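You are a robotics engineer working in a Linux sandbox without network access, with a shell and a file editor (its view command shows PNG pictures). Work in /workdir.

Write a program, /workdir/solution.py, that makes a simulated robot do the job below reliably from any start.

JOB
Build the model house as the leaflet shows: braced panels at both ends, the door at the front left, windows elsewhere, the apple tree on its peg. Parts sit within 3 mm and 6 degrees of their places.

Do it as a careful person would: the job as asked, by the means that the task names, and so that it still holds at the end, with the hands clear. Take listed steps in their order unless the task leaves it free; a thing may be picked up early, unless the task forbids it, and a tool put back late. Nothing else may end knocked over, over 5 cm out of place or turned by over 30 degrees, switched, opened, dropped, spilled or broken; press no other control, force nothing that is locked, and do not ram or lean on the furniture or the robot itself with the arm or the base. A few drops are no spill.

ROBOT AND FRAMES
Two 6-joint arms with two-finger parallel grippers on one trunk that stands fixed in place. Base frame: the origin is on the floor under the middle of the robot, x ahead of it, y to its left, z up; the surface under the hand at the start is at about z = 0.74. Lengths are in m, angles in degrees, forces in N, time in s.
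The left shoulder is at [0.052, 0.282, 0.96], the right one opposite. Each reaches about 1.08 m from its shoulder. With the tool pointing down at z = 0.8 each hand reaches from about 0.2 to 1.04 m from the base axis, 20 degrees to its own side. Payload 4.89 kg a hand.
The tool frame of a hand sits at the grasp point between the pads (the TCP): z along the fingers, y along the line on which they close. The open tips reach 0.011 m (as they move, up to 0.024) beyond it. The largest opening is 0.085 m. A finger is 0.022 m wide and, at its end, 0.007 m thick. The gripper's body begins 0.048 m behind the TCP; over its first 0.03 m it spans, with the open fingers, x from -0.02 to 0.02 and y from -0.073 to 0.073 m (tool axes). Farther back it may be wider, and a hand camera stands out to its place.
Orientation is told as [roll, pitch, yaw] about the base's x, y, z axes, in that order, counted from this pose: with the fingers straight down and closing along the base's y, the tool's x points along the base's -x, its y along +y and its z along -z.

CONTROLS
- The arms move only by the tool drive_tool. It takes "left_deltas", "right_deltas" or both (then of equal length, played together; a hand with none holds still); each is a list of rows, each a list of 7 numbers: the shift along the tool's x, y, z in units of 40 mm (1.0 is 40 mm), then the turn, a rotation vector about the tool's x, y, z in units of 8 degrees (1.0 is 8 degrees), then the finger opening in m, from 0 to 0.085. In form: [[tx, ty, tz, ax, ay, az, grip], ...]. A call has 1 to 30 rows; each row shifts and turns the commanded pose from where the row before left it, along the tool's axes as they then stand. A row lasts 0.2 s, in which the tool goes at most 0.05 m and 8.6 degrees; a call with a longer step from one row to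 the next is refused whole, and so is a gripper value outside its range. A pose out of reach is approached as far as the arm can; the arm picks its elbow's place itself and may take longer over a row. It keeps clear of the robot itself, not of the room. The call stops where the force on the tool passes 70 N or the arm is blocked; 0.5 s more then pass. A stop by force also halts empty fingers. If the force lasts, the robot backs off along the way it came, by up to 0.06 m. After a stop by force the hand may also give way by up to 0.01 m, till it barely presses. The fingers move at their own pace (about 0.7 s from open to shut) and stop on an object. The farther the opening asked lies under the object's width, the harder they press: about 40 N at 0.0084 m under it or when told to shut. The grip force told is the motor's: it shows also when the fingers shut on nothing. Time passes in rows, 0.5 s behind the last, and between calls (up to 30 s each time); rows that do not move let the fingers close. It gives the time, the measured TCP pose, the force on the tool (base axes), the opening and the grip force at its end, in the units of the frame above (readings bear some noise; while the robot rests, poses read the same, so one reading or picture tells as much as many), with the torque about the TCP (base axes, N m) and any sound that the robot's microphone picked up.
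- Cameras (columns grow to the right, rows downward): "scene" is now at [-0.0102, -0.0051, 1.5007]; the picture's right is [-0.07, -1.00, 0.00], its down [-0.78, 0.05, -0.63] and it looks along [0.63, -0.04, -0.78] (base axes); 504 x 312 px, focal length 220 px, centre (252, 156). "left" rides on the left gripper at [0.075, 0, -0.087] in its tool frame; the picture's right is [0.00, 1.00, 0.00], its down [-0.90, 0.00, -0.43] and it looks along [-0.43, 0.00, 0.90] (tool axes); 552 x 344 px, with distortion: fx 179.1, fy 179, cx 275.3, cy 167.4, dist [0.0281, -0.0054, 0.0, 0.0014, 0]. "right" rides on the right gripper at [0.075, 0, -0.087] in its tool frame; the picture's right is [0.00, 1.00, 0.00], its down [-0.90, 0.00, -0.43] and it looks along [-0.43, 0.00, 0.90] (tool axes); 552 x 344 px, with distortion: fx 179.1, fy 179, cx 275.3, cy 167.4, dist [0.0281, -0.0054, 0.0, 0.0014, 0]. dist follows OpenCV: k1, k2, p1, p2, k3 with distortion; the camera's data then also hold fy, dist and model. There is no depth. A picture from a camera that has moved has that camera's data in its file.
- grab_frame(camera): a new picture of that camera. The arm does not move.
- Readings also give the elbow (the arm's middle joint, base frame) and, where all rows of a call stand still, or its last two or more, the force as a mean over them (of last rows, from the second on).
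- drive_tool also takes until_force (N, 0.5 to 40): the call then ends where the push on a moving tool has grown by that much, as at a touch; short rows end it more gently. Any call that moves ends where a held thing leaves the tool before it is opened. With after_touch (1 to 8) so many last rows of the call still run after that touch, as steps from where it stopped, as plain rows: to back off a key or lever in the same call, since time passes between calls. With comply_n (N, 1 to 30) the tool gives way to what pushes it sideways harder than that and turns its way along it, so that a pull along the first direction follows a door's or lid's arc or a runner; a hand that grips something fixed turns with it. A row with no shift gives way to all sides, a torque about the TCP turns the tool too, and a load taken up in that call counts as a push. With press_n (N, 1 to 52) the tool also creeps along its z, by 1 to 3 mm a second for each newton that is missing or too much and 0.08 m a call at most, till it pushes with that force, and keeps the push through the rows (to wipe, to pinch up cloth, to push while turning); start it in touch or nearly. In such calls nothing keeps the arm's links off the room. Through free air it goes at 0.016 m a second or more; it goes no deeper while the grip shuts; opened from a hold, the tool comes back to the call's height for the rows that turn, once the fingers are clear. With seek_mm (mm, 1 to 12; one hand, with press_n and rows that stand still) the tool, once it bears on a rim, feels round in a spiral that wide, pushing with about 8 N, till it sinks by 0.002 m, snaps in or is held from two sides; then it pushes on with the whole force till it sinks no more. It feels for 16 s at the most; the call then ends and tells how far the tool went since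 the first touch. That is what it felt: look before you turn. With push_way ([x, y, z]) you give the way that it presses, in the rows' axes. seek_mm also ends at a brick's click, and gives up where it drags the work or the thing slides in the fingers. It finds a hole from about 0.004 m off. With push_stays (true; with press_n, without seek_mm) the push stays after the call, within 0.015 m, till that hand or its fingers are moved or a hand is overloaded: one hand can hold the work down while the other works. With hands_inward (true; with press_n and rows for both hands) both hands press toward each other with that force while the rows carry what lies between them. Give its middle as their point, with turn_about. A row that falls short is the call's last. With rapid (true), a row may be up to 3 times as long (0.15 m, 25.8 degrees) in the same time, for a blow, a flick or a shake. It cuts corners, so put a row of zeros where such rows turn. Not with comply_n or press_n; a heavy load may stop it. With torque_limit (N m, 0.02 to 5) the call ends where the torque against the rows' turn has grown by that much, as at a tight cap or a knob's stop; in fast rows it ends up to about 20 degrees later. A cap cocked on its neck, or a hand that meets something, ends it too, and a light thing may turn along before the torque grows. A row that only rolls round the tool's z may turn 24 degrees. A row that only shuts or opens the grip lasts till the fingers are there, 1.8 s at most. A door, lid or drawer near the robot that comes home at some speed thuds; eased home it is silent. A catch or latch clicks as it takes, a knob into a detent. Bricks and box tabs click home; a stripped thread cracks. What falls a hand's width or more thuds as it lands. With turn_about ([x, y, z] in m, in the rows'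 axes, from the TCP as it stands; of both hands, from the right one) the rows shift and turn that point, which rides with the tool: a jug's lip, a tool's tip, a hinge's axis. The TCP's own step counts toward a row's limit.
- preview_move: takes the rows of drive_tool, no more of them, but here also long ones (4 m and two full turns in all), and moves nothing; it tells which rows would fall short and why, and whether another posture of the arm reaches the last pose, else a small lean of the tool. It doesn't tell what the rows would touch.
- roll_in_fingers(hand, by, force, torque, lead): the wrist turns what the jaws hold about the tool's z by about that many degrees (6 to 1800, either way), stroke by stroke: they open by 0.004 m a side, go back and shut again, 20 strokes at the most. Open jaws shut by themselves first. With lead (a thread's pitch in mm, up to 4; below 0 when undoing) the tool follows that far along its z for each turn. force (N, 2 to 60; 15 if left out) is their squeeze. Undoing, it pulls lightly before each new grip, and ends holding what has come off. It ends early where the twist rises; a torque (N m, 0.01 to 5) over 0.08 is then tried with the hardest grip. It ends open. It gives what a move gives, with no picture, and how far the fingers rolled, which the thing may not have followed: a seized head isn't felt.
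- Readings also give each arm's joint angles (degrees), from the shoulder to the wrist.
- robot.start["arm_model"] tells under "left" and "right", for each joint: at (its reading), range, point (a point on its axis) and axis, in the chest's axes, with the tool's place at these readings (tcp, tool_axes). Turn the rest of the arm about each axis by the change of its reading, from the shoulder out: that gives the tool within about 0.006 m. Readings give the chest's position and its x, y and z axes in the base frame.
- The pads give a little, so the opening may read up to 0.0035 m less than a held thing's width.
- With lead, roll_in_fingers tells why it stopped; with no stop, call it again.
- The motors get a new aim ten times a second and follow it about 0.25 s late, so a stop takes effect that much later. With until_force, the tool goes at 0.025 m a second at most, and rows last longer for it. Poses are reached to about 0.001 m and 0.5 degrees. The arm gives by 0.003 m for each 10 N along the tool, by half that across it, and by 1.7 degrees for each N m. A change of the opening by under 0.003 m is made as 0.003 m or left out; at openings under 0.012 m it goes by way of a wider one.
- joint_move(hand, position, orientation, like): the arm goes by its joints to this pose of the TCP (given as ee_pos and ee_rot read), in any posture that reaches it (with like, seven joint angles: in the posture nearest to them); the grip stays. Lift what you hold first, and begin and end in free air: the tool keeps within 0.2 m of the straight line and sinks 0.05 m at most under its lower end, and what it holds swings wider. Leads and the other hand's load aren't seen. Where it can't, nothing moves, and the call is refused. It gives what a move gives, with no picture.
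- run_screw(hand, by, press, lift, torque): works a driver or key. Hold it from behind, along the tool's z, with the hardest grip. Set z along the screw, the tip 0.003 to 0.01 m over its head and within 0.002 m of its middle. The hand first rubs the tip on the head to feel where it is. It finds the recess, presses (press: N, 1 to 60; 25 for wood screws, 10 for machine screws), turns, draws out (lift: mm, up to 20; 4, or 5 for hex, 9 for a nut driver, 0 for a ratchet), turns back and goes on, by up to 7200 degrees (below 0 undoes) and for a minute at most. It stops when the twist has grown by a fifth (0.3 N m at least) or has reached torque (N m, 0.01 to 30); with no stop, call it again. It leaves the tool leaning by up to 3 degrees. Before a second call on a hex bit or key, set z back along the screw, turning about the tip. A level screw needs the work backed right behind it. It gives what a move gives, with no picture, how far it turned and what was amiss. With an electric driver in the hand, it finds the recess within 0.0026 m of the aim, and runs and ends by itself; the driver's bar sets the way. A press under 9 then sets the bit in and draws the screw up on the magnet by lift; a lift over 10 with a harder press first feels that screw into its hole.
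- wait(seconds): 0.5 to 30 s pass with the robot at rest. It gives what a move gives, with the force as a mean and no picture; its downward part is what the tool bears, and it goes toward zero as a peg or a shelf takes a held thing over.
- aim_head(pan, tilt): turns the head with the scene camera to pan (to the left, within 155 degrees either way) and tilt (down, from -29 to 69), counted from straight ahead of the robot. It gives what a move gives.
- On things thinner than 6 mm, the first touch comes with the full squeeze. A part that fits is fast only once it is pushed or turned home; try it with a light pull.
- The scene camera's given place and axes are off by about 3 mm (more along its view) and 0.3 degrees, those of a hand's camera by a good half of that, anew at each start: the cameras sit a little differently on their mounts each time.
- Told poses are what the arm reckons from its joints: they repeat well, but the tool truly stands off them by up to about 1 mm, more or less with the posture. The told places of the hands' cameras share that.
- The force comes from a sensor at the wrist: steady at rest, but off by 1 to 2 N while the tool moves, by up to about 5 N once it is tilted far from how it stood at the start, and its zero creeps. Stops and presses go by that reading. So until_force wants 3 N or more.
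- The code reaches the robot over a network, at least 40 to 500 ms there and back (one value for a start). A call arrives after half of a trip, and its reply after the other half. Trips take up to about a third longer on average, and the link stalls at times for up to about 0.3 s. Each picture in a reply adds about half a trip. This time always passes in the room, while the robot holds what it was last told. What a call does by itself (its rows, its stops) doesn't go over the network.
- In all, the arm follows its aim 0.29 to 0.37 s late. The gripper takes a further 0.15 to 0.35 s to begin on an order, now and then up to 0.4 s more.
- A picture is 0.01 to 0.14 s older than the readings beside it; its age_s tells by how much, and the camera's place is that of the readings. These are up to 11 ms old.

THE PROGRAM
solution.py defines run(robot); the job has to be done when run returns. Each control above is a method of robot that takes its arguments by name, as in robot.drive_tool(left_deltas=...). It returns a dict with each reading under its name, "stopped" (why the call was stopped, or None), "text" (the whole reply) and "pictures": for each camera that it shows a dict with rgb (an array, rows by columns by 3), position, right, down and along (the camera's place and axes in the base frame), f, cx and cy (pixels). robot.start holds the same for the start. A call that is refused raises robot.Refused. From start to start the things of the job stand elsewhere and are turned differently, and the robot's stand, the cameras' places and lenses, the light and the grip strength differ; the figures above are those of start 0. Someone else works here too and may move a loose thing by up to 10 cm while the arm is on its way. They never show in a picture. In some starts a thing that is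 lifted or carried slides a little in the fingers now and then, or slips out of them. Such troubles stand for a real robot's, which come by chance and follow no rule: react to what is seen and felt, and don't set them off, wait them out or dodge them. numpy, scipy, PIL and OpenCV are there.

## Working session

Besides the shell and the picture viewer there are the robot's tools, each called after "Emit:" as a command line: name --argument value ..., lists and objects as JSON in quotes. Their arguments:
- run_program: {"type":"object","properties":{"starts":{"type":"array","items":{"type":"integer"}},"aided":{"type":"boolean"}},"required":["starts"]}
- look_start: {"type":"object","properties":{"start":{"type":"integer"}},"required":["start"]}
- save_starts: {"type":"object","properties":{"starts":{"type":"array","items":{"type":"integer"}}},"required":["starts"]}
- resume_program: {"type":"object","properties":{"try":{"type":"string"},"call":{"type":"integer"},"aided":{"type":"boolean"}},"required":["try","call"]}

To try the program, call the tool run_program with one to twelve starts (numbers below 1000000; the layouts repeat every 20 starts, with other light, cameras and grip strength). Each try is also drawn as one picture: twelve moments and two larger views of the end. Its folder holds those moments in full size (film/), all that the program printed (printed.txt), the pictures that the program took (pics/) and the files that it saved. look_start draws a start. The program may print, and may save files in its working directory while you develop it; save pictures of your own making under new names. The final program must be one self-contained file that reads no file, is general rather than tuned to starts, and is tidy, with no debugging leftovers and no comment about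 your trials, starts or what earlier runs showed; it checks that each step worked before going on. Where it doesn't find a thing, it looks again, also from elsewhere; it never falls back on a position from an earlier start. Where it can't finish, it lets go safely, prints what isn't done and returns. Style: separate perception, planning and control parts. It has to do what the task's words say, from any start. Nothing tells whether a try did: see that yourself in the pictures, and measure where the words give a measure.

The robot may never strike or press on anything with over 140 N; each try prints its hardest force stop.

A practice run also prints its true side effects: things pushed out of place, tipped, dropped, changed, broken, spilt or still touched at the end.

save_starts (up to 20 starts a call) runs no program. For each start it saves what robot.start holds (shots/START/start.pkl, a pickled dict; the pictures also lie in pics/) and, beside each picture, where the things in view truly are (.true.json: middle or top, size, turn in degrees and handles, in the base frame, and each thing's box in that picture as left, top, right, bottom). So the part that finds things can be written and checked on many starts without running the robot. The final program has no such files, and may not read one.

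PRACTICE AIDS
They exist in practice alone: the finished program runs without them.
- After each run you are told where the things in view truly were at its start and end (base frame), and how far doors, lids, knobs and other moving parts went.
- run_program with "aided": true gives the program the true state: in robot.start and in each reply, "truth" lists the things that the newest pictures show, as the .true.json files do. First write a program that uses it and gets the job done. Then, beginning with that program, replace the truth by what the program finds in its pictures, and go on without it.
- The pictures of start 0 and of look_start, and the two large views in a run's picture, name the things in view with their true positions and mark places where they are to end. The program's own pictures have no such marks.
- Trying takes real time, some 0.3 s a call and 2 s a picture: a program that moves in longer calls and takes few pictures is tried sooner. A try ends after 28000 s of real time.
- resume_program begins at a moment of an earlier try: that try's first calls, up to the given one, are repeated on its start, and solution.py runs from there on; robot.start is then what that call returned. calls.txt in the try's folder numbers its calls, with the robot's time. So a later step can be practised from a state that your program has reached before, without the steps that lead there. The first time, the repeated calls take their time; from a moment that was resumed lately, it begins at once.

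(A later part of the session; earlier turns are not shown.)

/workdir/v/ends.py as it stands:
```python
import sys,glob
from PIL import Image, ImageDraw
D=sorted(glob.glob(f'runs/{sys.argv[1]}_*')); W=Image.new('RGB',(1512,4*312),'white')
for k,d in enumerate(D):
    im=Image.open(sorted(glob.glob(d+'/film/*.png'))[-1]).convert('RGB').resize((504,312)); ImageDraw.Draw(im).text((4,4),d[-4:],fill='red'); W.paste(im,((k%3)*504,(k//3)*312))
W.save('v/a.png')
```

View /workdir/v/a.png

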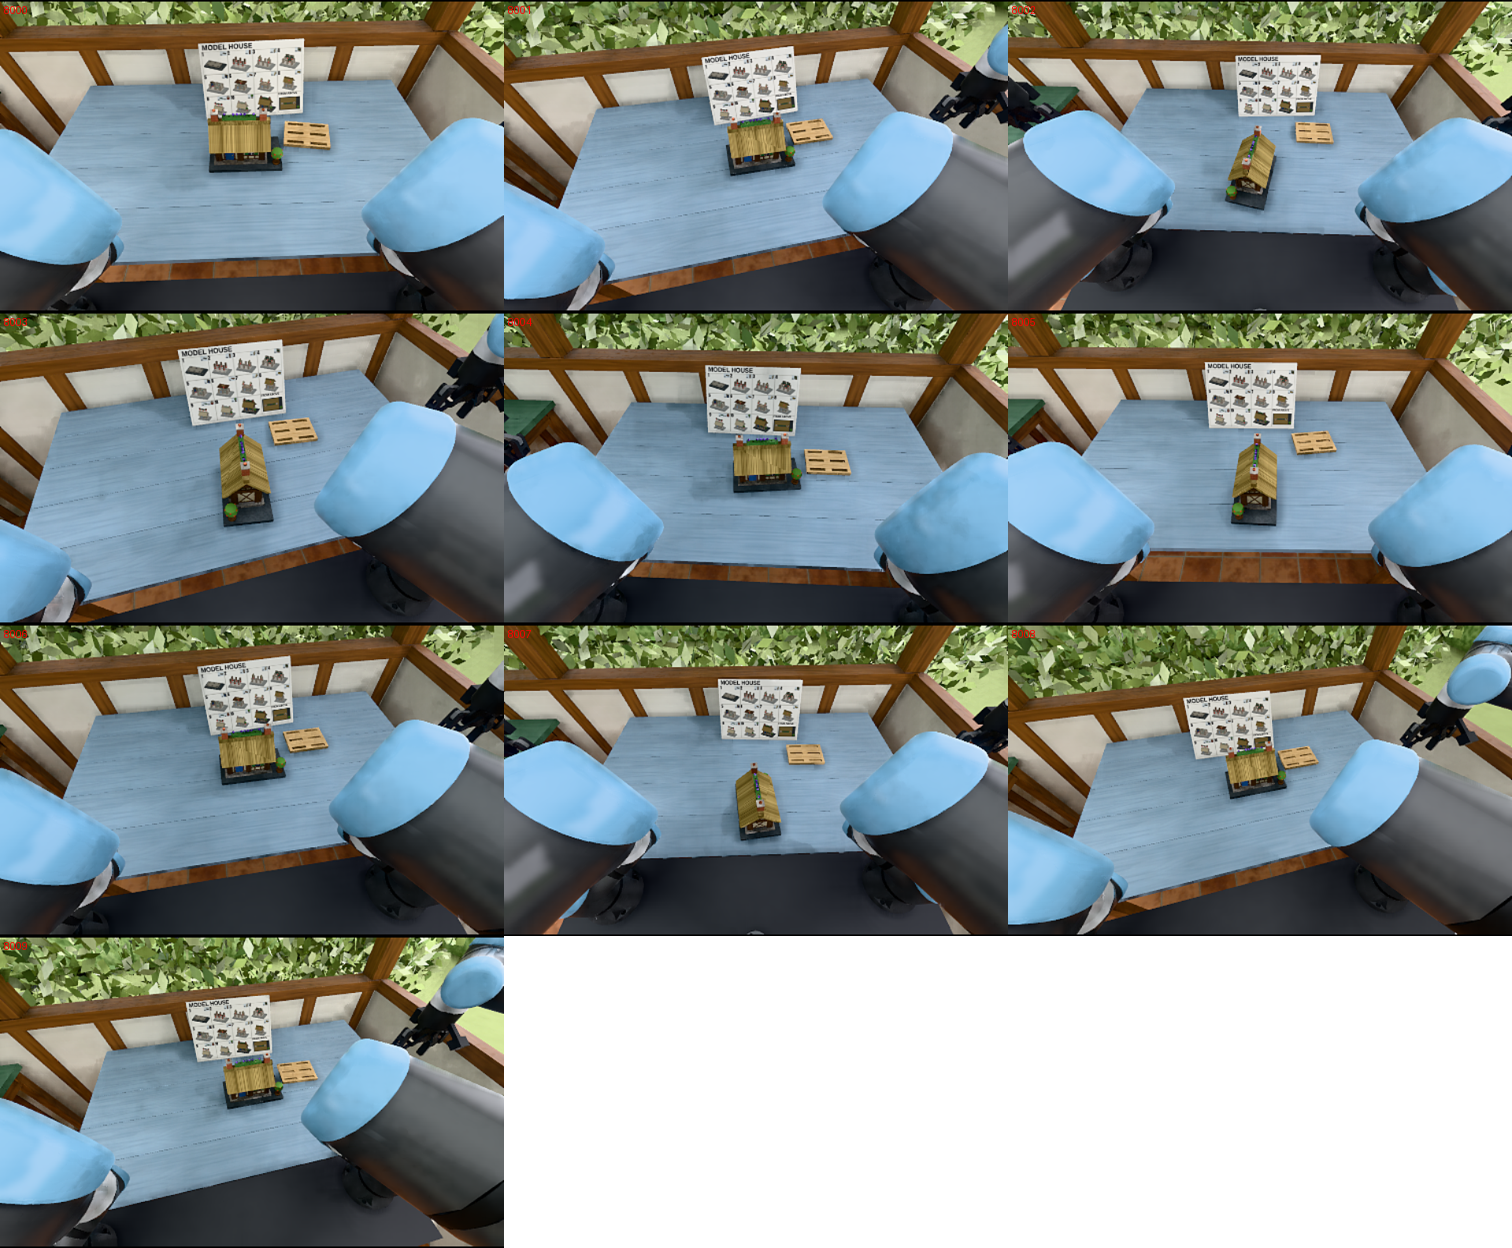

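Emit:
run_program --starts '[8010,8011,8012,8013,8014,8015,8016,8017,8018,8019]'

```text
start 8010: the program ran to its end; ended at 1113 s after 509 calls; force stops 0; side effects: none; picture: runs/047_start8010/film.png
truly, at the start (base frame, m): slate base middle [0.609, -0.043, 0.755], turned 111.0 degrees; grooved post middle [0.568, -0.483, 0.783], turned -90.0 degrees; grooved post middle [0.797, -0.065, 0.783], turned -12.0 degrees; grooved post middle [0.619, -0.405, 0.783], turned -170.0 degrees; grooved post middle [0.648, -0.275, 0.783], turned -105.0 degrees; grooved post middle [0.786, 0.013, 0.783], turned 23.0 degrees; grooved post middle [0.504, -0.239, 0.783], turned -90.0 degrees; braced panel middle [0.848, -0.39, 0.779], turned -74.0 degrees; braced panel middle [0.87, -0.289, 0.779], turned -74.0 degrees; window panel middle [0.896, -0.376, 0.779], turned -74.0 degrees; window panel middle [0.8, -0.404, 0.779], turned -74.0 degrees; window panel middle [0.822, -0.303, 0.779], turned -74.0 degrees; door panel middle [0.774, -0.317, 0.779], turned -74.0 degrees; loft floor middle [0.675, 0.215, 0.752], turned -90.0 degrees; gable middle [0.576, -0.346, 0.771], turned -79.0 degrees; gable middle [0.778, -0.503, 0.771], turned -72.0 degrees
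truly, at the end (base frame, m): slate base middle [0.609, -0.043, 0.755], turned 111.0 degrees; grooved post middle [0.623, 0.026, 0.801], turned -69.0 degrees; grooved post middle [0.579, -0.072, 0.801], turned 21.0 degrees; grooved post middle [0.678, -0.116, 0.801], turned -69.0 degrees; grooved post middle [0.606, -0.143, 0.801], turned 21.0 degrees; grooved post middle [0.552, -0.001, 0.801], turned -69.0 degrees; braced panel middle [0.587, 0.012, 0.803], turned 21.0 degrees; braced panel middle [0.642, -0.13, 0.803], turned 21.0 degrees; window panel middle [0.566, -0.036, 0.803], turned -69.0 degrees; window panel middle [0.593, -0.107, 0.803], turned -70.0 degrees; loft floor middle [0.615, -0.059, 0.849], turned -69.0 degrees; thatched roof middle [0.615, -0.058, 0.889], turned -69.0 degrees; chimney middle [0.587, 0.014, 0.948], turned -159.0 degrees; chimney middle [0.643, -0.13, 0.948], turned 21.0 degrees; iris strip middle [0.615, -0.058, 0.94], turned -68.0 degrees; apple tree middle [0.618, 0.079, 0.794], turned -85.0 degrees
The house is built.

start 8011: the program ran to its end; ended at 1144 s after 519 calls; force stops 0; side effects: none; picture: runs/047_start8011/film.png
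truly, at the start (base frame, m): slate base middle [0.523, -0.064, 0.755], turned 8.0 degrees; grooved post middle [0.552, -0.587, 0.783], turned 89.0 degrees; grooved post middle [0.527, -0.34, 0.783], turned -113.0 degrees; grooved post middle [0.83, -0.377, 0.783], turned 44.0 degrees; grooved post middle [0.768, -0.417, 0.783], turned -96.0 degrees; grooved post middle [0.516, -0.197, 0.783], turned 2.0 degrees; grooved post middle [0.581, -0.285, 0.783], turned -120.0 degrees; braced panel middle [0.686, -0.315, 0.779], turned -92.0 degrees; braced panel middle [0.738, -0.226, 0.779], turned -92.0 degrees; window panel middle [0.736, -0.316, 0.779], turned -92.0 degrees; window panel middle [0.636, -0.313, 0.779], turned -92.0 degrees; window panel middle [0.688, -0.225, 0.779], turned -92.0 degrees; door panel middle [0.639, -0.223, 0.779], turned -92.0 degrees; loft floor middle [0.559, 0.201, 0.752], turned 69.0 degrees; gable middle [0.486, -0.396, 0.771], turned -109.0 degrees; gable middle [0.579, -0.523, 0.771], turned -72.0 degrees
truly, at the end (base frame, m): slate base middle [0.523, -0.064, 0.755], turned 8.0 degrees; grooved post middle [0.586, -0.094, 0.801], turned 97.0 degrees; grooved post middle [0.576, -0.019, 0.801], turned -82.0 degrees; grooved post middle [0.51, -0.104, 0.801], turned 98.0 degrees; grooved post middle [0.435, -0.113, 0.801], turned -82.0 degrees; grooved post middle [0.425, -0.038, 0.801], turned 8.0 degrees; braced panel middle [0.58, -0.056, 0.803], turned -82.0 degrees; braced panel middle [0.43, -0.075, 0.803], turned -82.0 degrees; window panel middle [0.547, -0.1, 0.803], turned 7.0 degrees; door panel middle [0.472, -0.109, 0.803], turned 8.0 degrees; loft floor middle [0.506, -0.066, 0.849], turned 7.0 degrees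; gable middle [0.43, -0.076, 0.874], turned 8.0 degrees; gable middle [0.581, -0.056, 0.874], turned 8.0 degrees; thatched roof middle [0.506, -0.066, 0.889], turned -172.0 degrees; chimney middle [0.429, -0.076, 0.948], turned 7.0 degrees; chimney middle [0.583, -0.057, 0.948], turned -82.0 degrees
The house is built.

start 8012: the program ran to its end; ended at 1281 s after 606 calls; force stops 0; side effects: none; picture: runs/047_start8012/film.png
truly, at the start (base frame, m): slate base middle [0.56, -0.148, 0.755], turned 88.0 degrees; grooved post middle [0.506, -0.327, 0.783], turned -104.0 degrees; grooved post middle [0.669, -0.604, 0.783], turned 62.0 degrees; grooved post middle [0.588, -0.354, 0.783], turned -146.0 degrees; grooved post middle [0.459, -0.315, 0.783], turned 130.0 degrees; grooved post middle [0.936, -0.41, 0.783], turned -137.0 degrees; grooved post middle [0.89, -0.529, 0.783], turned -10.0 degrees; braced panel middle [0.715, -0.45, 0.779], turned -90.0 degrees; braced panel middle [0.765, -0.36, 0.779], turned -90.0 degrees; window panel middle [0.765, -0.45, 0.779], turned -90.0 degrees; window panel middle [0.665, -0.45, 0.779], turned -90.0 degrees; window panel middle [0.715, -0.36, 0.779], turned -90.0 degrees; door panel middle [0.665, -0.36, 0.779], turned -90.0 degrees; loft floor middle [0.506, 0.135, 0.752], turned 2.0 degrees; gable middle [0.531, -0.555, 0.771], turned -89.0 degrees; gable middle [0.754, -0.541, 0.771], turned -114.0 degrees
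truly, at the end (base frame, m): slate base middle [0.56, -0.148, 0.755], turned 88.0 degrees; grooved post middle [0.518, -0.24, 0.801], turned -92.0 degrees; grooved post middle [0.523, -0.088, 0.801], turned -92.0 degrees; grooved post middle [0.521, -0.164, 0.801], turned 178.0 degrees; grooved post middle [0.594, -0.243, 0.801], turned -92.0 degrees; grooved post middle [0.6, -0.091, 0.801], turned -2.0 degrees; braced panel middle [0.562, -0.09, 0.803], turned -2.0 degrees; braced panel middle [0.556, -0.242, 0.803], turned -2.0 degrees; window panel middle [0.522, -0.126, 0.803], turned -92.0 degrees; window panel middle [0.519, -0.202, 0.803], turned -93.0 degrees; loft floor middle [0.56, -0.165, 0.849], turned -92.0 degrees; gable middle [0.556, -0.241, 0.874], turned -92.0 degrees; thatched roof middle [0.559, -0.166, 0.889], turned -92.0 degrees; chimney middle [0.556, -0.244, 0.948], turned 88.0 degrees; chimney middle [0.563, -0.088, 0.948], turned 88.0 degrees; iris strip middle [0.559, -0.166, 0.94], turned 88.0 degrees
Looking again: the post slipped out of the fingers.
Looking again: the right hand did not get where it was sent.
Looking again: the post slipped out of the fingers.
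The house is built.

start 8013: the program ran to its end; ended at 1412 s after 599 calls; force stops 0; side effects: none; picture: runs/047_start8013/film.png
truly, at the start (base frame, m): slate base middle [0.456, -0.064, 0.755], turned 173.0 degrees; grooved post middle [0.459, -0.239, 0.783], turned 28.0 degrees; grooved post middle [0.871, -0.358, 0.783], turned 108.0 degrees; grooved post middle [0.793, -0.393, 0.783], turned -126.0 degrees; grooved post middle [0.551, -0.234, 0.783], turned -167.0 degrees; grooved post middle [0.512, -0.529, 0.783], turned -32.0 degrees; grooved post middle [0.508, -0.264, 0.783], turned -84.0 degrees; braced panel middle [0.671, -0.368, 0.779], turned -96.0 degrees; braced panel middle [0.729, -0.284, 0.779], turned -96.0 degrees; window panel middle [0.72, -0.373, 0.779], turned -96.0 degrees; window panel middle [0.621, -0.363, 0.779], turned -96.0 degrees; window panel middle [0.679, -0.279, 0.779], turned -96.0 degrees; door panel middle [0.63, -0.274, 0.779], turned -96.0 degrees; loft floor middle [0.429, 0.158, 0.752], turned -102.0 degrees; gable middle [0.434, -0.417, 0.771], turned -99.0 degrees; gable middle [0.601, -0.477, 0.771], turned -94.0 degrees
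truly, at the end (base frame, m): slate base middle [0.456, -0.064, 0.755], turned 173.0 degrees; grooved post middle [0.544, -0.114, 0.801], turned 83.0 degrees; grooved post middle [0.403, -0.018, 0.801], turned 173.0 degrees; grooved post middle [0.469, -0.104, 0.801], turned 173.0 degrees; grooved post middle [0.394, -0.094, 0.801], turned -98.0 degrees; braced panel middle [0.399, -0.056, 0.803], turned -97.0 degrees; window panel middle [0.432, -0.099, 0.803], turned -7.0 degrees; window panel middle [0.507, -0.109, 0.803], turned -8.0 degrees; loft floor middle [0.474, -0.066, 0.849], turned 173.0 degrees; thatched roof middle [0.474, -0.066, 0.889], turned 173.0 degrees; chimney middle [0.397, -0.057, 0.948], turned 83.0 degrees; chimney middle [0.551, -0.076, 0.948], turned 83.0 degrees; iris strip middle [0.474, -0.066, 0.94], turned 173.0 degrees; apple tree middle [0.353, 0.002, 0.794], turned -177.0 degrees
Looking again: the loft floor slipped out of the fingers.
The house is built.

start 8014: the program ran to its end; ended at 1419 s after 608 calls; force stops 0; side effects: none; picture: runs/047_start8014/film.png
truly, at the start (base frame, m): slate base middle [0.615, -0.002, 0.755], turned -90.0 degrees; grooved post middle [0.508, -0.216, 0.783], turned 93.0 degrees; grooved post middle [0.613, -0.406, 0.783], turned -179.0 degrees; grooved post middle [0.718, -0.436, 0.783], turned -136.0 degrees; grooved post middle [0.446, -0.106, 0.783], turned -177.0 degrees; grooved post middle [0.458, -0.392, 0.783], turned 73.0 degrees; grooved post middle [0.538, -0.171, 0.783], turned -49.0 degrees; braced panel middle [0.693, -0.294, 0.779], turned -85.0 degrees; braced panel middle [0.735, -0.2, 0.779], turned -85.0 degrees; window panel middle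 [0.743, -0.29, 0.779], turned -85.0 degrees; window panel middle [0.643, -0.299, 0.779], turned -85.0 degrees; window panel middle [0.685, -0.205, 0.779], turned -85.0 degrees; door panel middle [0.635, -0.209, 0.779], turned -85.0 degrees; loft floor middle [0.52, 0.218, 0.752], turned -174.0 degrees; gable middle [0.487, -0.332, 0.771], turned -95.0 degrees; gable middle [0.828, -0.394, 0.771], turned -61.0 degrees
truly, at the end (base frame, m): slate base middle [0.615, -0.002, 0.755], turned -90.0 degrees; grooved post middle [0.653, -0.061, 0.801], turned 90.0 degrees; grooved post middle [0.577, 0.092, 0.801], turned -90.0 degrees; grooved post middle [0.577, -0.061, 0.801], turned -90.0 degrees; grooved post middle [0.577, 0.015, 0.801], turned 90.0 degrees; braced panel middle [0.615, -0.062, 0.803], turned 0.0 degrees; window panel middle [0.577, -0.023, 0.803], turned -90.0 degrees; door panel middle [0.576, 0.053, 0.803], turned -89.0 degrees; loft floor middle [0.615, 0.015, 0.849], turned 91.0 degrees; gable middle [0.617, -0.061, 0.874], turned -89.0 degrees; thatched roof middle [0.615, 0.015, 0.889], turned -89.0 degrees; chimney middle [0.614, 0.093, 0.948], turned 2.0 degrees; chimney middle [0.617, -0.063, 0.948], turned -178.0 degrees; iris strip middle [0.615, 0.015, 0.94], turned 91.0 degrees; apple tree middle [0.563, -0.113, 0.794], turned -39.0 degrees
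Looking again: the chimney is not where it should be.
The house is built.

start 8015: the program ran to its end; ended at 1394 s after 614 calls; force stops 0; side effects: none; picture: runs/047_start8015/film.png
truly, at the start (base frame, m): slate base middle [0.392, -0.059, 0.755], turned 167.0 degrees; grooved post middle [0.522, -0.212, 0.783], turned -56.0 degrees; grooved post middle [0.493, -0.485, 0.783], turned 93.0 degrees; grooved post middle [0.418, -0.481, 0.783], turned -10.0 degrees; grooved post middle [0.748, -0.508, 0.783], turned -94.0 degrees; grooved post middle [0.76, -0.213, 0.783], turned 75.0 degrees; grooved post middle [0.357, -0.278, 0.783], turned 34.0 degrees; braced panel middle [0.647, -0.397, 0.779], turned -77.0 degrees; braced panel middle [0.676, -0.298, 0.779], turned -77.0 degrees; window panel middle [0.696, -0.385, 0.779], turned -77.0 degrees; window panel middle [0.599, -0.408, 0.779], turned -77.0 degrees; window panel middle [0.627, -0.309, 0.779], turned -77.0 degrees; door panel middle [0.578, -0.32, 0.779], turned -77.0 degrees; loft floor middle [0.47, 0.187, 0.752], turned 6.0 degrees; gable middle [0.457, -0.413, 0.771], turned -90.0 degrees; gable middle [0.591, -0.496, 0.771], turned -69.0 degrees
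truly, at the end (base frame, m): slate base middle [0.392, -0.059, 0.755], turned 167.0 degrees; grooved post middle [0.474, -0.118, 0.801], turned -13.0 degrees; grooved post middle [0.344, -0.009, 0.801], turned -13.0 degrees; grooved post middle [0.326, -0.083, 0.801], turned 77.0 degrees; grooved post middle [0.4, -0.101, 0.801], turned 77.0 degrees; braced panel middle [0.336, -0.046, 0.803], turned -103.0 degrees; window panel middle [0.363, -0.092, 0.803], turned -12.0 degrees; window panel middle [0.437, -0.109, 0.803], turned -13.0 degrees; loft floor middle [0.408, -0.064, 0.849], turned -13.0 degrees; thatched roof middle [0.409, -0.064, 0.889], turned 167.0 degrees; chimney middle [0.485, -0.081, 0.948], turned 77.0 degrees; chimney middle [0.333, -0.047, 0.948], turned -13.0 degrees; iris strip middle [0.409, -0.064, 0.94], turned 167.0 degrees; apple tree middle [0.297, 0.016, 0.794], turned -134.0 degrees
Looking again: the chimney is not where it should be.
The house is built.

start 8016: the program ran to its end; ended at 1040 s after 505 calls; force stops 0; side effects: none; picture: runs/047_start8016/film.png
truly, at the start (base frame, m): slate base middle [0.555, -0.084, 0.755], turned -4.0 degrees; grooved post middle [0.56, -0.288, 0.783], turned -62.0 degrees; grooved post middle [0.535, -0.44, 0.783], turned -125.0 degrees; grooved post middle [0.511, -0.221, 0.783], turned 166.0 degrees; grooved post middle [0.375, -0.353, 0.783], turned -138.0 degrees; grooved post middle [0.846, -0.368, 0.783], turned -30.0 degrees; grooved post middle [0.724, -0.266, 0.783], turned -56.0 degrees; braced panel middle [0.662, -0.436, 0.779], turned -94.0 degrees; braced panel middle [0.719, -0.35, 0.779], turned -94.0 degrees; window panel middle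 [0.712, -0.44, 0.779], turned -94.0 degrees; window panel middle [0.612, -0.433, 0.779], turned -94.0 degrees; window panel middle [0.669, -0.347, 0.779], turned -94.0 degrees; door panel middle [0.619, -0.343, 0.779], turned -94.0 degrees; loft floor middle [0.55, 0.134, 0.752], turned 1.0 degrees; gable middle [0.577, -0.574, 0.771], turned -108.0 degrees; gable middle [0.846, -0.576, 0.771], turned -83.0 degrees
truly, at the end (base frame, m): slate base middle [0.555, -0.084, 0.755], turned -4.0 degrees; grooved post middle [0.534, -0.121, 0.801], turned -94.0 degrees; grooved post middle [0.464, -0.039, 0.801], turned 176.0 degrees; grooved post middle [0.459, -0.115, 0.801], turned -94.0 degrees; grooved post middle [0.611, -0.126, 0.801], turned -4.0 degrees; braced panel middle [0.462, -0.077, 0.803], turned -94.0 degrees; window panel middle [0.573, -0.124, 0.803], turned -4.0 degrees; door panel middle [0.496, -0.118, 0.803], turned -4.0 degrees; loft floor middle [0.538, -0.083, 0.849], turned -4.0 degrees; thatched roof middle [0.538, -0.083, 0.889], turned 176.0 degrees; chimney middle [0.461, -0.077, 0.948], turned 176.0 degrees; chimney middle [0.616, -0.088, 0.948], turned 86.0 degrees; iris strip middle [0.538, -0.083, 0.94], turned -4.0 degrees; apple tree middle [0.661, -0.143, 0.794], turned -62.0 degrees
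The house is built.

start 8017: the program ran to its end; ended at 1802 s after 726 calls; force stops 0; side effects: none; picture: runs/047_start8017/film.png
truly, at the start (base frame, m): slate base middle [0.571, -0.009, 0.755], turned -92.0 degrees; grooved post middle [0.442, -0.298, 0.783], turned 54.0 degrees; grooved post middle [0.541, -0.494, 0.783], turned 163.0 degrees; grooved post middle [0.331, -0.27, 0.783], turned 97.0 degrees; grooved post middle [0.747, 0.008, 0.783], turned -86.0 degrees; grooved post middle [0.745, -0.156, 0.783], turned 40.0 degrees; grooved post middle [0.502, -0.312, 0.783], turned -156.0 degrees; braced panel middle [0.677, -0.33, 0.779], turned -85.0 degrees; braced panel middle [0.718, -0.235, 0.779], turned -85.0 degrees; window panel middle [0.727, -0.325, 0.779], turned -85.0 degrees; window panel middle [0.627, -0.334, 0.779], turned -85.0 degrees; window panel middle [0.669, -0.24, 0.779], turned -85.0 degrees; door panel middle [0.619, -0.245, 0.779], turned -85.0 degrees; loft floor middle [0.342, 0.195, 0.752], turned 2.0 degrees; gable middle [0.544, -0.425, 0.771], turned -69.0 degrees; gable middle [0.754, -0.413, 0.771], turned -85.0 degrees
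truly, at the end (base frame, m): slate base middle [0.571, -0.009, 0.755], turned -92.0 degrees; grooved post middle [0.536, 0.085, 0.801], turned 88.0 degrees; grooved post middle [0.531, -0.067, 0.801], turned 178.0 degrees; grooved post middle [0.534, 0.009, 0.801], turned 88.0 degrees; grooved post middle [0.607, -0.069, 0.801], turned -92.0 degrees; braced panel middle [0.569, -0.068, 0.803], turned -2.0 degrees; window panel middle [0.533, -0.029, 0.803], turned -92.0 degrees; door panel middle [0.535, 0.047, 0.803], turned -92.0 degrees; loft floor middle [0.572, 0.007, 0.849], turned -92.0 degrees; gable middle [0.569, -0.068, 0.874], turned -92.0 degrees; thatched roof middle [0.572, 0.008, 0.889], turned -92.0 degrees; chimney middle [0.57, -0.07, 0.948], turned -2.0 degrees; chimney middle [0.574, 0.086, 0.948], turned -2.0 degrees; iris strip middle [0.572, 0.008, 0.94], turned -92.0 degrees; apple tree middle [0.515, -0.118, 0.794], turned -98.0 degrees
Looking again: the right hand did not get where it was sent.
Looking again: the gable has been moved.
Looking again: the gable slipped out of the fingers.
Looking again: the roof is not where it should be.
The house is built.

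start 8018: the program ran to its end; ended at 1253 s after 604 calls; force stops 0; side effects: none; picture: runs/047_start8018/film.png
truly, at the start (base frame, m): slate base middle [0.565, 0.048, 0.755], turned -90.0 degrees; grooved post middle [0.533, -0.168, 0.783], turned 173.0 degrees; grooved post middle [0.442, -0.206, 0.783], turned 74.0 degrees; grooved post middle [0.644, -0.396, 0.783], turned 113.0 degrees; grooved post middle [0.782, -0.045, 0.783], turned 121.0 degrees; grooved post middle [0.443, 0.139, 0.783], turned -167.0 degrees; grooved post middle [0.738, -0.333, 0.783], turned 138.0 degrees; braced panel middle [0.692, -0.241, 0.779], turned -91.0 degrees; braced panel middle [0.743, -0.152, 0.779], turned -91.0 degrees; window panel middle [0.742, -0.242, 0.779], turned -91.0 degrees; window panel middle [0.642, -0.24, 0.779], turned -91.0 degrees; window panel middle [0.693, -0.151, 0.779], turned -91.0 degrees; door panel middle [0.643, -0.15, 0.779], turned -91.0 degrees; loft floor middle [0.561, 0.306, 0.752], turned -84.0 degrees; gable middle [0.539, -0.377, 0.771], turned -64.0 degrees; gable middle [0.742, -0.392, 0.771], turned -77.0 degrees
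truly, at the end (base frame, m): slate base middle [0.565, 0.047, 0.755], turned -90.0 degrees; grooved post middle [0.527, 0.141, 0.801], turned 90.0 degrees; grooved post middle [0.527, -0.011, 0.801], turned 180.0 degrees; grooved post middle [0.603, -0.011, 0.801], turned 90.0 degrees; grooved post middle [0.527, 0.065, 0.801], turned -180.0 degrees; braced panel middle [0.565, -0.012, 0.803], turned 0.0 degrees; window panel middle [0.527, 0.027, 0.803], turned -91.0 degrees; door panel middle [0.527, 0.103, 0.803], turned -90.0 degrees; loft floor middle [0.566, 0.065, 0.849], turned -90.0 degrees; gable middle [0.565, -0.011, 0.874], turned -90.0 degrees; thatched roof middle [0.565, 0.065, 0.889], turned -90.0 degrees; chimney middle [0.565, 0.143, 0.948], turned 0.0 degrees; chimney middle [0.566, -0.012, 0.948], turned 91.0 degrees; iris strip middle [0.566, 0.065, 0.94], turned 90.0 degrees; apple tree middle [0.513, -0.063, 0.794], turned -78.0 degrees
Looking again: the post slipped out of the fingers.
Looking again: the window panel slipped out of the fingers.
The house is built.

start 8019: the program ran to its end; ended at 1605 s after 639 calls; force stops 0; side effects: none; picture: runs/047_start8019/film.png
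truly, at the start (base frame, m): slate base middle [0.514, -0.034, 0.755], turned 161.0 degrees; grooved post middle [0.845, -0.03, 0.783], turned 21.0 degrees; grooved post middle [0.518, -0.221, 0.783], turned 6.0 degrees; grooved post middle [0.44, -0.247, 0.783], turned -149.0 degrees; grooved post middle [0.786, -0.454, 0.783], turned 130.0 degrees; grooved post middle [0.824, -0.178, 0.783], turned 69.0 degrees; grooved post middle [0.435, -0.351, 0.783], turned 111.0 degrees; braced panel middle [0.765, -0.35, 0.779], turned -90.0 degrees; braced panel middle [0.815, -0.26, 0.779], turned -90.0 degrees; window panel middle [0.815, -0.35, 0.779], turned -90.0 degrees; window panel middle [0.715, -0.35, 0.779], turned -90.0 degrees; window panel middle [0.765, -0.26, 0.779], turned -90.0 degrees; door panel middle [0.715, -0.26, 0.779], turned -90.0 degrees; loft floor middle [0.515, 0.236, 0.752], turned 29.0 degrees; gable middle [0.656, -0.427, 0.771], turned -81.0 degrees; gable middle [0.752, -0.536, 0.771], turned -66.0 degrees
truly, at the end (base frame, m): slate base middle [0.514, -0.034, 0.755], turned 161.0 degrees; grooved post middle [0.591, -0.1, 0.801], turned -19.0 degrees; grooved post middle [0.519, -0.075, 0.801], turned -108.0 degrees; grooved post middle [0.471, 0.021, 0.801], turned 161.0 degrees; grooved post middle [0.446, -0.051, 0.801], turned 161.0 degrees; braced panel middle [0.458, -0.015, 0.803], turned -109.0 degrees; window panel middle [0.483, -0.063, 0.803], turned -18.0 degrees; window panel middle [0.555, -0.087, 0.803], turned -18.0 degrees; loft floor middle [0.531, -0.039, 0.849], turned -18.0 degrees; gable middle [0.458, -0.016, 0.874], turned -18.0 degrees; thatched roof middle [0.53, -0.04, 0.889], turned 162.0 degrees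; chimney middle [0.604, -0.064, 0.948], turned -18.0 degrees; chimney middle [0.456, -0.015, 0.948], turned -16.0 degrees; iris strip middle [0.531, -0.039, 0.94], turned 162.0 degrees; apple tree middle [0.427, 0.051, 0.794], turned 34.0 degrees
Looking again: the post slipped out of the fingers.
Looking again: the loft floor slipped out of the fingers.
The house is built.
```

```bash
cd /workdir && cat > v/e047.txt <<'EOF'
8010: slate base middle [0.609, -0.043, 0.755], turned 111.0 degrees; grooved post middle [0.623, 0.026, 0.801], turned -69.0 degrees; grooved post middle [0.579, -0.072, 0.801], turned 21.0 degrees; grooved post middle [0.678, -0.116, 0.801], turned -69.0 degrees; grooved post middle [0.606, -0.143, 0.801], turned 21.0 degrees; grooved post middle [0.552, -0.001, 0.801], turned -69.0 degrees; braced panel middle [0.587, 0.012, 0.803], turned 21.0 degrees; braced panel middle [0.642, -0.13, 0.803], turned 21.0 degrees; window panel middle [0.566, -0.036, 0.803], turned -69.0 degrees; window panel middle [0.593, -0.107, 0.803], turned -70.0 degrees; loft floor middle [0.615, -0.059, 0.849], turned -69.0 degrees; thatched roof middle [0.615, -0.058, 0.889], turned -69.0 degrees; chimney middle [0.587, 0.014, 0.948], turned -159.0 degrees; chimney middle [0.643, -0.13, 0.948], turned 21.0 degrees; iris strip middle [0.615, -0.058, 0.94], turned -68.0 degrees; apple tree middle [0.618, 0.079, 0.794], turned -85.0 degrees
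8011: slate base middle [0.523, -0.064, 0.755], turned 8.0 degrees; grooved post middle [0.586, -0.094, 0.801], turned 97.0 degrees; grooved post middle [0.576, -0.019, 0.801], turned -82.0 degrees; grooved post middle [0.51, -0.104, 0.801], turned 98.0 degrees; grooved post middle [0.435, -0.113, 0.801], turned -82.0 degrees; grooved post middle [0.425, -0.038, 0.801], turned 8.0 degrees; braced panel middle [0.58, -0.056, 0.803], turned -82.0 degrees; braced panel middle [0.43, -0.075, 0.803], turned -82.0 degrees; window panel middle [0.547, -0.1, 0.803], turned 7.0 degrees; door panel middle [0.472, -0.109, 0.803], turned 8.0 degrees; loft floor middle [0.506, -0.066, 0.849], turned 7.0 degrees; gable middle [0.43, -0.076, 0.874], turned 8.0 degrees; gable middle [0.581, -0.056, 0.874], turned 8.0 degrees; thatched roof middle [0.506, -0.066, 0.889], turned -172.0 degrees; chimney middle [0.429, -0.076, 0.948], turned 7.0 degrees; chimney middle [0.583, -0.057, 0.948], turned -82.0 degrees
8012: slate base middle [0.56, -0.148, 0.755], turned 88.0 degrees; grooved post middle [0.518, -0.24, 0.801], turned -92.0 degrees; grooved post middle [0.523, -0.088, 0.801], turned -92.0 degrees; grooved post middle [0.521, -0.164, 0.801], turned 178.0 degrees; grooved post middle [0.594, -0.243, 0.801], turned -92.0 degrees; grooved post middle [0.6, -0.091, 0.801], turned -2.0 degrees; braced panel middle [0.562, -0.09, 0.803], turned -2.0 degrees; braced panel middle [0.556, -0.242, 0.803], turned -2.0 degrees; window panel middle [0.522, -0.126, 0.803], turned -92.0 degrees; window panel middle [0.519, -0.202, 0.803], turned -93.0 degrees; loft floor middle [0.56, -0.165, 0.849], turned -92.0 degrees; gable middle [0.556, -0.241, 0.874], turned -92.0 degrees; thatched roof middle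 [0.559, -0.166, 0.889], turned -92.0 degrees; chimney middle [0.556, -0.244, 0.948], turned 88.0 degrees; chimney middle [0.563, -0.088, 0.948], turned 88.0 degrees; iris strip middle [0.559, -0.166, 0.94], turned 88.0 degrees
8013: slate base middle [0.456, -0.064, 0.755], turned 173.0 degrees; grooved post middle [0.544, -0.114, 0.801], turned 83.0 degrees; grooved post middle [0.403, -0.018, 0.801], turned 173.0 degrees; grooved post middle [0.469, -0.104, 0.801], turned 173.0 degrees; grooved post middle [0.394, -0.094, 0.801], turned -98.0 degrees; braced panel middle [0.399, -0.056, 0.803], turned -97.0 degrees; window panel middle [0.432, -0.099, 0.803], turned -7.0 degrees; window panel middle [0.507, -0.109, 0.803], turned -8.0 degrees; loft floor middle [0.474, -0.066, 0.849], turned 173.0 degrees; thatched roof middle [0.474, -0.066, 0.889], turned 173.0 degrees; chimney middle [0.397, -0.057, 0.948], turned 83.0 degrees; chimney middle [0.551, -0.076, 0.948], turned 83.0 degrees; iris strip middle [0.474, -0.066, 0.94], turned 173.0 degrees; apple tree middle [0.353, 0.002, 0.794], turned -177.0 degrees
8014: slate base middle [0.615, -0.002, 0.755], turned -90.0 degrees; grooved post middle [0.653, -0.061, 0.801], turned 90.0 degrees; grooved post middle [0.577, 0.092, 0.801], turned -90.0 degrees; grooved post middle [0.577, -0.061, 0.801], turned -90.0 degrees; grooved post middle [0.577, 0.015, 0.801], turned 90.0 degrees; braced panel middle [0.615, -0.062, 0.803], turned 0.0 degrees; window panel middle [0.577, -0.023, 0.803], turned -90.0 degrees; door panel middle [0.576, 0.053, 0.803], turned -89.0 degrees; loft floor middle [0.615, 0.015, 0.849], turned 91.0 degrees; gable middle [0.617, -0.061, 0.874], turned -89.0 degrees; thatched roof middle [0.615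, 0.015, 0.889], turned -89.0 degrees; chimney middle [0.614, 0.093, 0.948], turned 2.0 degrees; chimney middle [0.617, -0.063, 0.948], turned -178.0 degrees; iris strip middle [0.615, 0.015, 0.94], turned 91.0 degrees; apple tree middle [0.563, -0.113, 0.794], turned -39.0 degrees
8015: slate base middle [0.392, -0.059, 0.755], turned 167.0 degrees; grooved post middle [0.474, -0.118, 0.801], turned -13.0 degrees; grooved post middle [0.344, -0.009, 0.801], turned -13.0 degrees; grooved post middle [0.326, -0.083, 0.801], turned 77.0 degrees; grooved post middle [0.4, -0.101, 0.801], turned 77.0 degrees; braced panel middle [0.336, -0.046, 0.803], turned -103.0 degrees; window panel middle [0.363, -0.092, 0.803], turned -12.0 degrees; window panel middle [0.437, -0.109, 0.803], turned -13.0 degrees; loft floor middle [0.408, -0.064, 0.849], turned -13.0 degrees; thatched roof middle [0.409, -0.064, 0.889], turned 167.0 degrees; chimney middle [0.485, -0.081, 0.948], turned 77.0 degrees; chimney middle [0.333, -0.047, 0.948], turned -13.0 degrees; iris strip middle [0.409, -0.064, 0.94], turned 167.0 degrees; apple tree middle [0.297, 0.016, 0.794], turned -134.0 degrees
8016: slate base middle [0.555, -0.084, 0.755], turned -4.0 degrees; grooved post middle [0.534, -0.121, 0.801], turned -94.0 degrees; grooved post middle [0.464, -0.039, 0.801], turned 176.0 degrees; grooved post middle [0.459, -0.115, 0.801], turned -94.0 degrees; grooved post middle [0.611, -0.126, 0.801], turned -4.0 degrees; braced panel middle [0.462, -0.077, 0.803], turned -94.0 degrees; window panel middle [0.573, -0.124, 0.803], turned -4.0 degrees; door panel middle [0.496, -0.118, 0.803], turned -4.0 degrees; loft floor middle [0.538, -0.083, 0.849], turned -4.0 degrees; thatched roof middle [0.538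, -0.083, 0.889], turned 176.0 degrees; chimney middle [0.461, -0.077, 0.948], turned 176.0 degrees; chimney middle [0.616, -0.088, 0.948], turned 86.0 degrees; iris strip middle [0.538, -0.083, 0.94], turned -4.0 degrees; apple tree middle [0.661, -0.143, 0.794], turned -62.0 degrees
8017: slate base middle [0.571, -0.009, 0.755], turned -92.0 degrees; grooved post middle [0.536, 0.085, 0.801], turned 88.0 degrees; grooved post middle [0.531, -0.067, 0.801], turned 178.0 degrees; grooved post middle [0.534, 0.009, 0.801], turned 88.0 degrees; grooved post middle [0.607, -0.069, 0.801], turned -92.0 degrees; braced panel middle [0.569, -0.068, 0.803], turned -2.0 degrees; window panel middle [0.533, -0.029, 0.803], turned -92.0 degrees; door panel middle [0.535, 0.047, 0.803], turned -92.0 degrees; loft floor middle [0.572, 0.007, 0.849], turned -92.0 degrees; gable middle [0.569, -0.068, 0.874], turned -92.0 degrees; thatched roof middle [0.572, 0.008, 0.889], turned -92.0 degrees; chimney middle [0.57, -0.07, 0.948], turned -2.0 degrees; chimney middle [0.574, 0.086, 0.948], turned -2.0 degrees; iris strip middle [0.572, 0.008, 0.94], turned -92.0 degrees; apple tree middle [0.515, -0.118, 0.794], turned -98.0 degrees
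8018: slate base middle [0.565, 0.047, 0.755], turned -90.0 degrees; grooved post middle [0.527, 0.141, 0.801], turned 90.0 degrees; grooved post middle [0.527, -0.011, 0.801], turned 180.0 degrees; grooved post middle [0.603, -0.011, 0.801], turned 90.0 degrees; grooved post middle [0.527, 0.065, 0.801], turned -180.0 degrees; braced panel middle [0.565, -0.012, 0.803], turned 0.0 degrees; window panel middle [0.527, 0.027, 0.803], turned -91.0 degrees; door panel middle [0.527, 0.103, 0.803], turned -90.0 degrees; loft floor middle [0.566, 0.065, 0.849], turned -90.0 degrees; gable middle [0.565, -0.011, 0.874], turned -90.0 degrees; thatched roof middle [0.565, 0.065, 0.889], turned -90.0 degrees; chimney middle [0.565, 0.143, 0.948], turned 0.0 degrees; chimney middle [0.566, -0.012, 0.948], turned 91.0 degrees; iris strip middle [0.566, 0.065, 0.94], turned 90.0 degrees; apple tree middle [0.513, -0.063, 0.794], turned -78.0 degrees
8019: slate base middle [0.514, -0.034, 0.755], turned 161.0 degrees; grooved post middle [0.591, -0.1, 0.801], turned -19.0 degrees; grooved post middle [0.519, -0.075, 0.801], turned -108.0 degrees; grooved post middle [0.471, 0.021, 0.801], turned 161.0 degrees; grooved post middle [0.446, -0.051, 0.801], turned 161.0 degrees; braced panel middle [0.458, -0.015, 0.803], turned -109.0 degrees; window panel middle [0.483, -0.063, 0.803], turned -18.0 degrees; window panel middle [0.555, -0.087, 0.803], turned -18.0 degrees; loft floor middle [0.531, -0.039, 0.849], turned -18.0 degrees; gable middle [0.458, -0.016, 0.874], turned -18.0 degrees; thatched roof middle [0.53, -0.04, 0.889], turned 162.0 degrees; chimney middle [0.604, -0.064, 0.948], turned -18.0 degrees; chimney middle [0.456, -0.015, 0.948], turned -16.0 degrees; iris strip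 middle [0.531, -0.039, 0.94], turned 162.0 degrees; apple tree middle [0.427, 0.051, 0.794], turned 34.0 degrees
EOF
python chk.py < v/e047.txt; python v/ends.py 047; cat t_end.py; cat runs/04[67]_*/printed.txt | sort | uniq -c
```

```text
8010 15 parts; worst 2.2 mm (chimney), worst turn 1 deg
8011 15 parts; worst 1.6 mm (window panel), worst turn 1 deg
8012 15 parts; worst 1.4 mm (grooved post), worst turn 1 deg
8013 13 parts; worst 1.2 mm (chimney), worst turn 1 deg
8014 14 parts; worst 1.7 mm (gable), worst turn 2 deg
8015 13 parts; worst 1.8 mm (chimney), worst turn 1 deg
8016 13 parts; worst 1.3 mm (chimney), worst turn 0 deg
8017 14 parts; worst 1.6 mm (loft floor), worst turn 0 deg
8018 14 parts; worst 1.9 mm (chimney), worst turn 1 deg
8019 14 parts; worst 1.2 mm (apple tree), worst turn 3 deg
exec(open('/workdir/dev.py').read())
def measure(run,bx,by,yaw):
    P=sorted(glob.glob(f'/workdir/runs/{run}/pics/*.png'),key=lambda f:int(f.split('/')[-1].split('_')[0]))[-4:]
    views=[V(p[len('/workdir/runs/'):-4]) for p in P]
    base=upright(bx,by,TABLE_Z,yaw)@upright(-0.0175)
    table=Thing(Shape([box(3000,3000,(-30,0),TABLE)]),upright(.6,0,TABLE_Z))
    parts=[Thing(s.kind.shape,base@s.pose,s.kind) for s in SEATS]; B=Thing(BASE.shape,base,BASE)
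    for v in views: v.expect([table])
    whole=Shape(BASE.shape.solids+[Solid(carry(SEATS[15].pose,s.points)/MM,s.material) for s in ROOF.shape.solids])
    for v in views: v.expect([table]+[p for p in parts if p.kind is not ROOF])
    mount,base=find_mount(whole,base,views)
    for v in views: v.pose=v.told@mount
    out=[]
    for i in (16,17,18,19):
        for v in views: v.expect([table,B]+[p for p in parts if p is not parts[i]])
        goal=base@SEATS[i].pose; best=None
        for dz in (0,.006,.012):
            p=refine(parts[i].shape,raised(goal,dz),views,[.002,.002,.004,1,1,0 if i==19 else 2]); q=quality(parts[i].shape,p,views)
            if best is None or q>best[0]: best=(q,p)
        p=best[1]; out.append('%s %s tilt %.1f'%(parts[i].kind.name[:5],np.round((carry(p,parts[i].shape.middle)-carry(goal,parts[i].shape.middle))*1000,1),tilt_of(p)))
    print(run,*out,sep=' | ')
if __name__=='__main__':
    for a in sys.argv[1:]:
        r,*n=a.split(','); measure(r,*map(float,n))
      1 Looking again: the braced panel slipped out of the fingers.
      2 Looking again: the chimney is not where it should be.
      1 Looking again: the fingers did not close on the chimney as planned.
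      1 Looking again: the gable has been moved.
      1 Looking again: the gable slipped out of the fingers.
      2 Looking again: the loft floor slipped out of the fingers.
      1 Looking again: the post is not where it should be.
      5 Looking again: the post slipped out of the fingers.
      1 Looking again: the ridge strip is not where it should be.
      2 Looking again: the right hand did not get where it was sent.
      1 Looking again: the roof is not where it should be.
      2 Looking again: the window panel slipped out of the fingers.
     20 The house is built.
```

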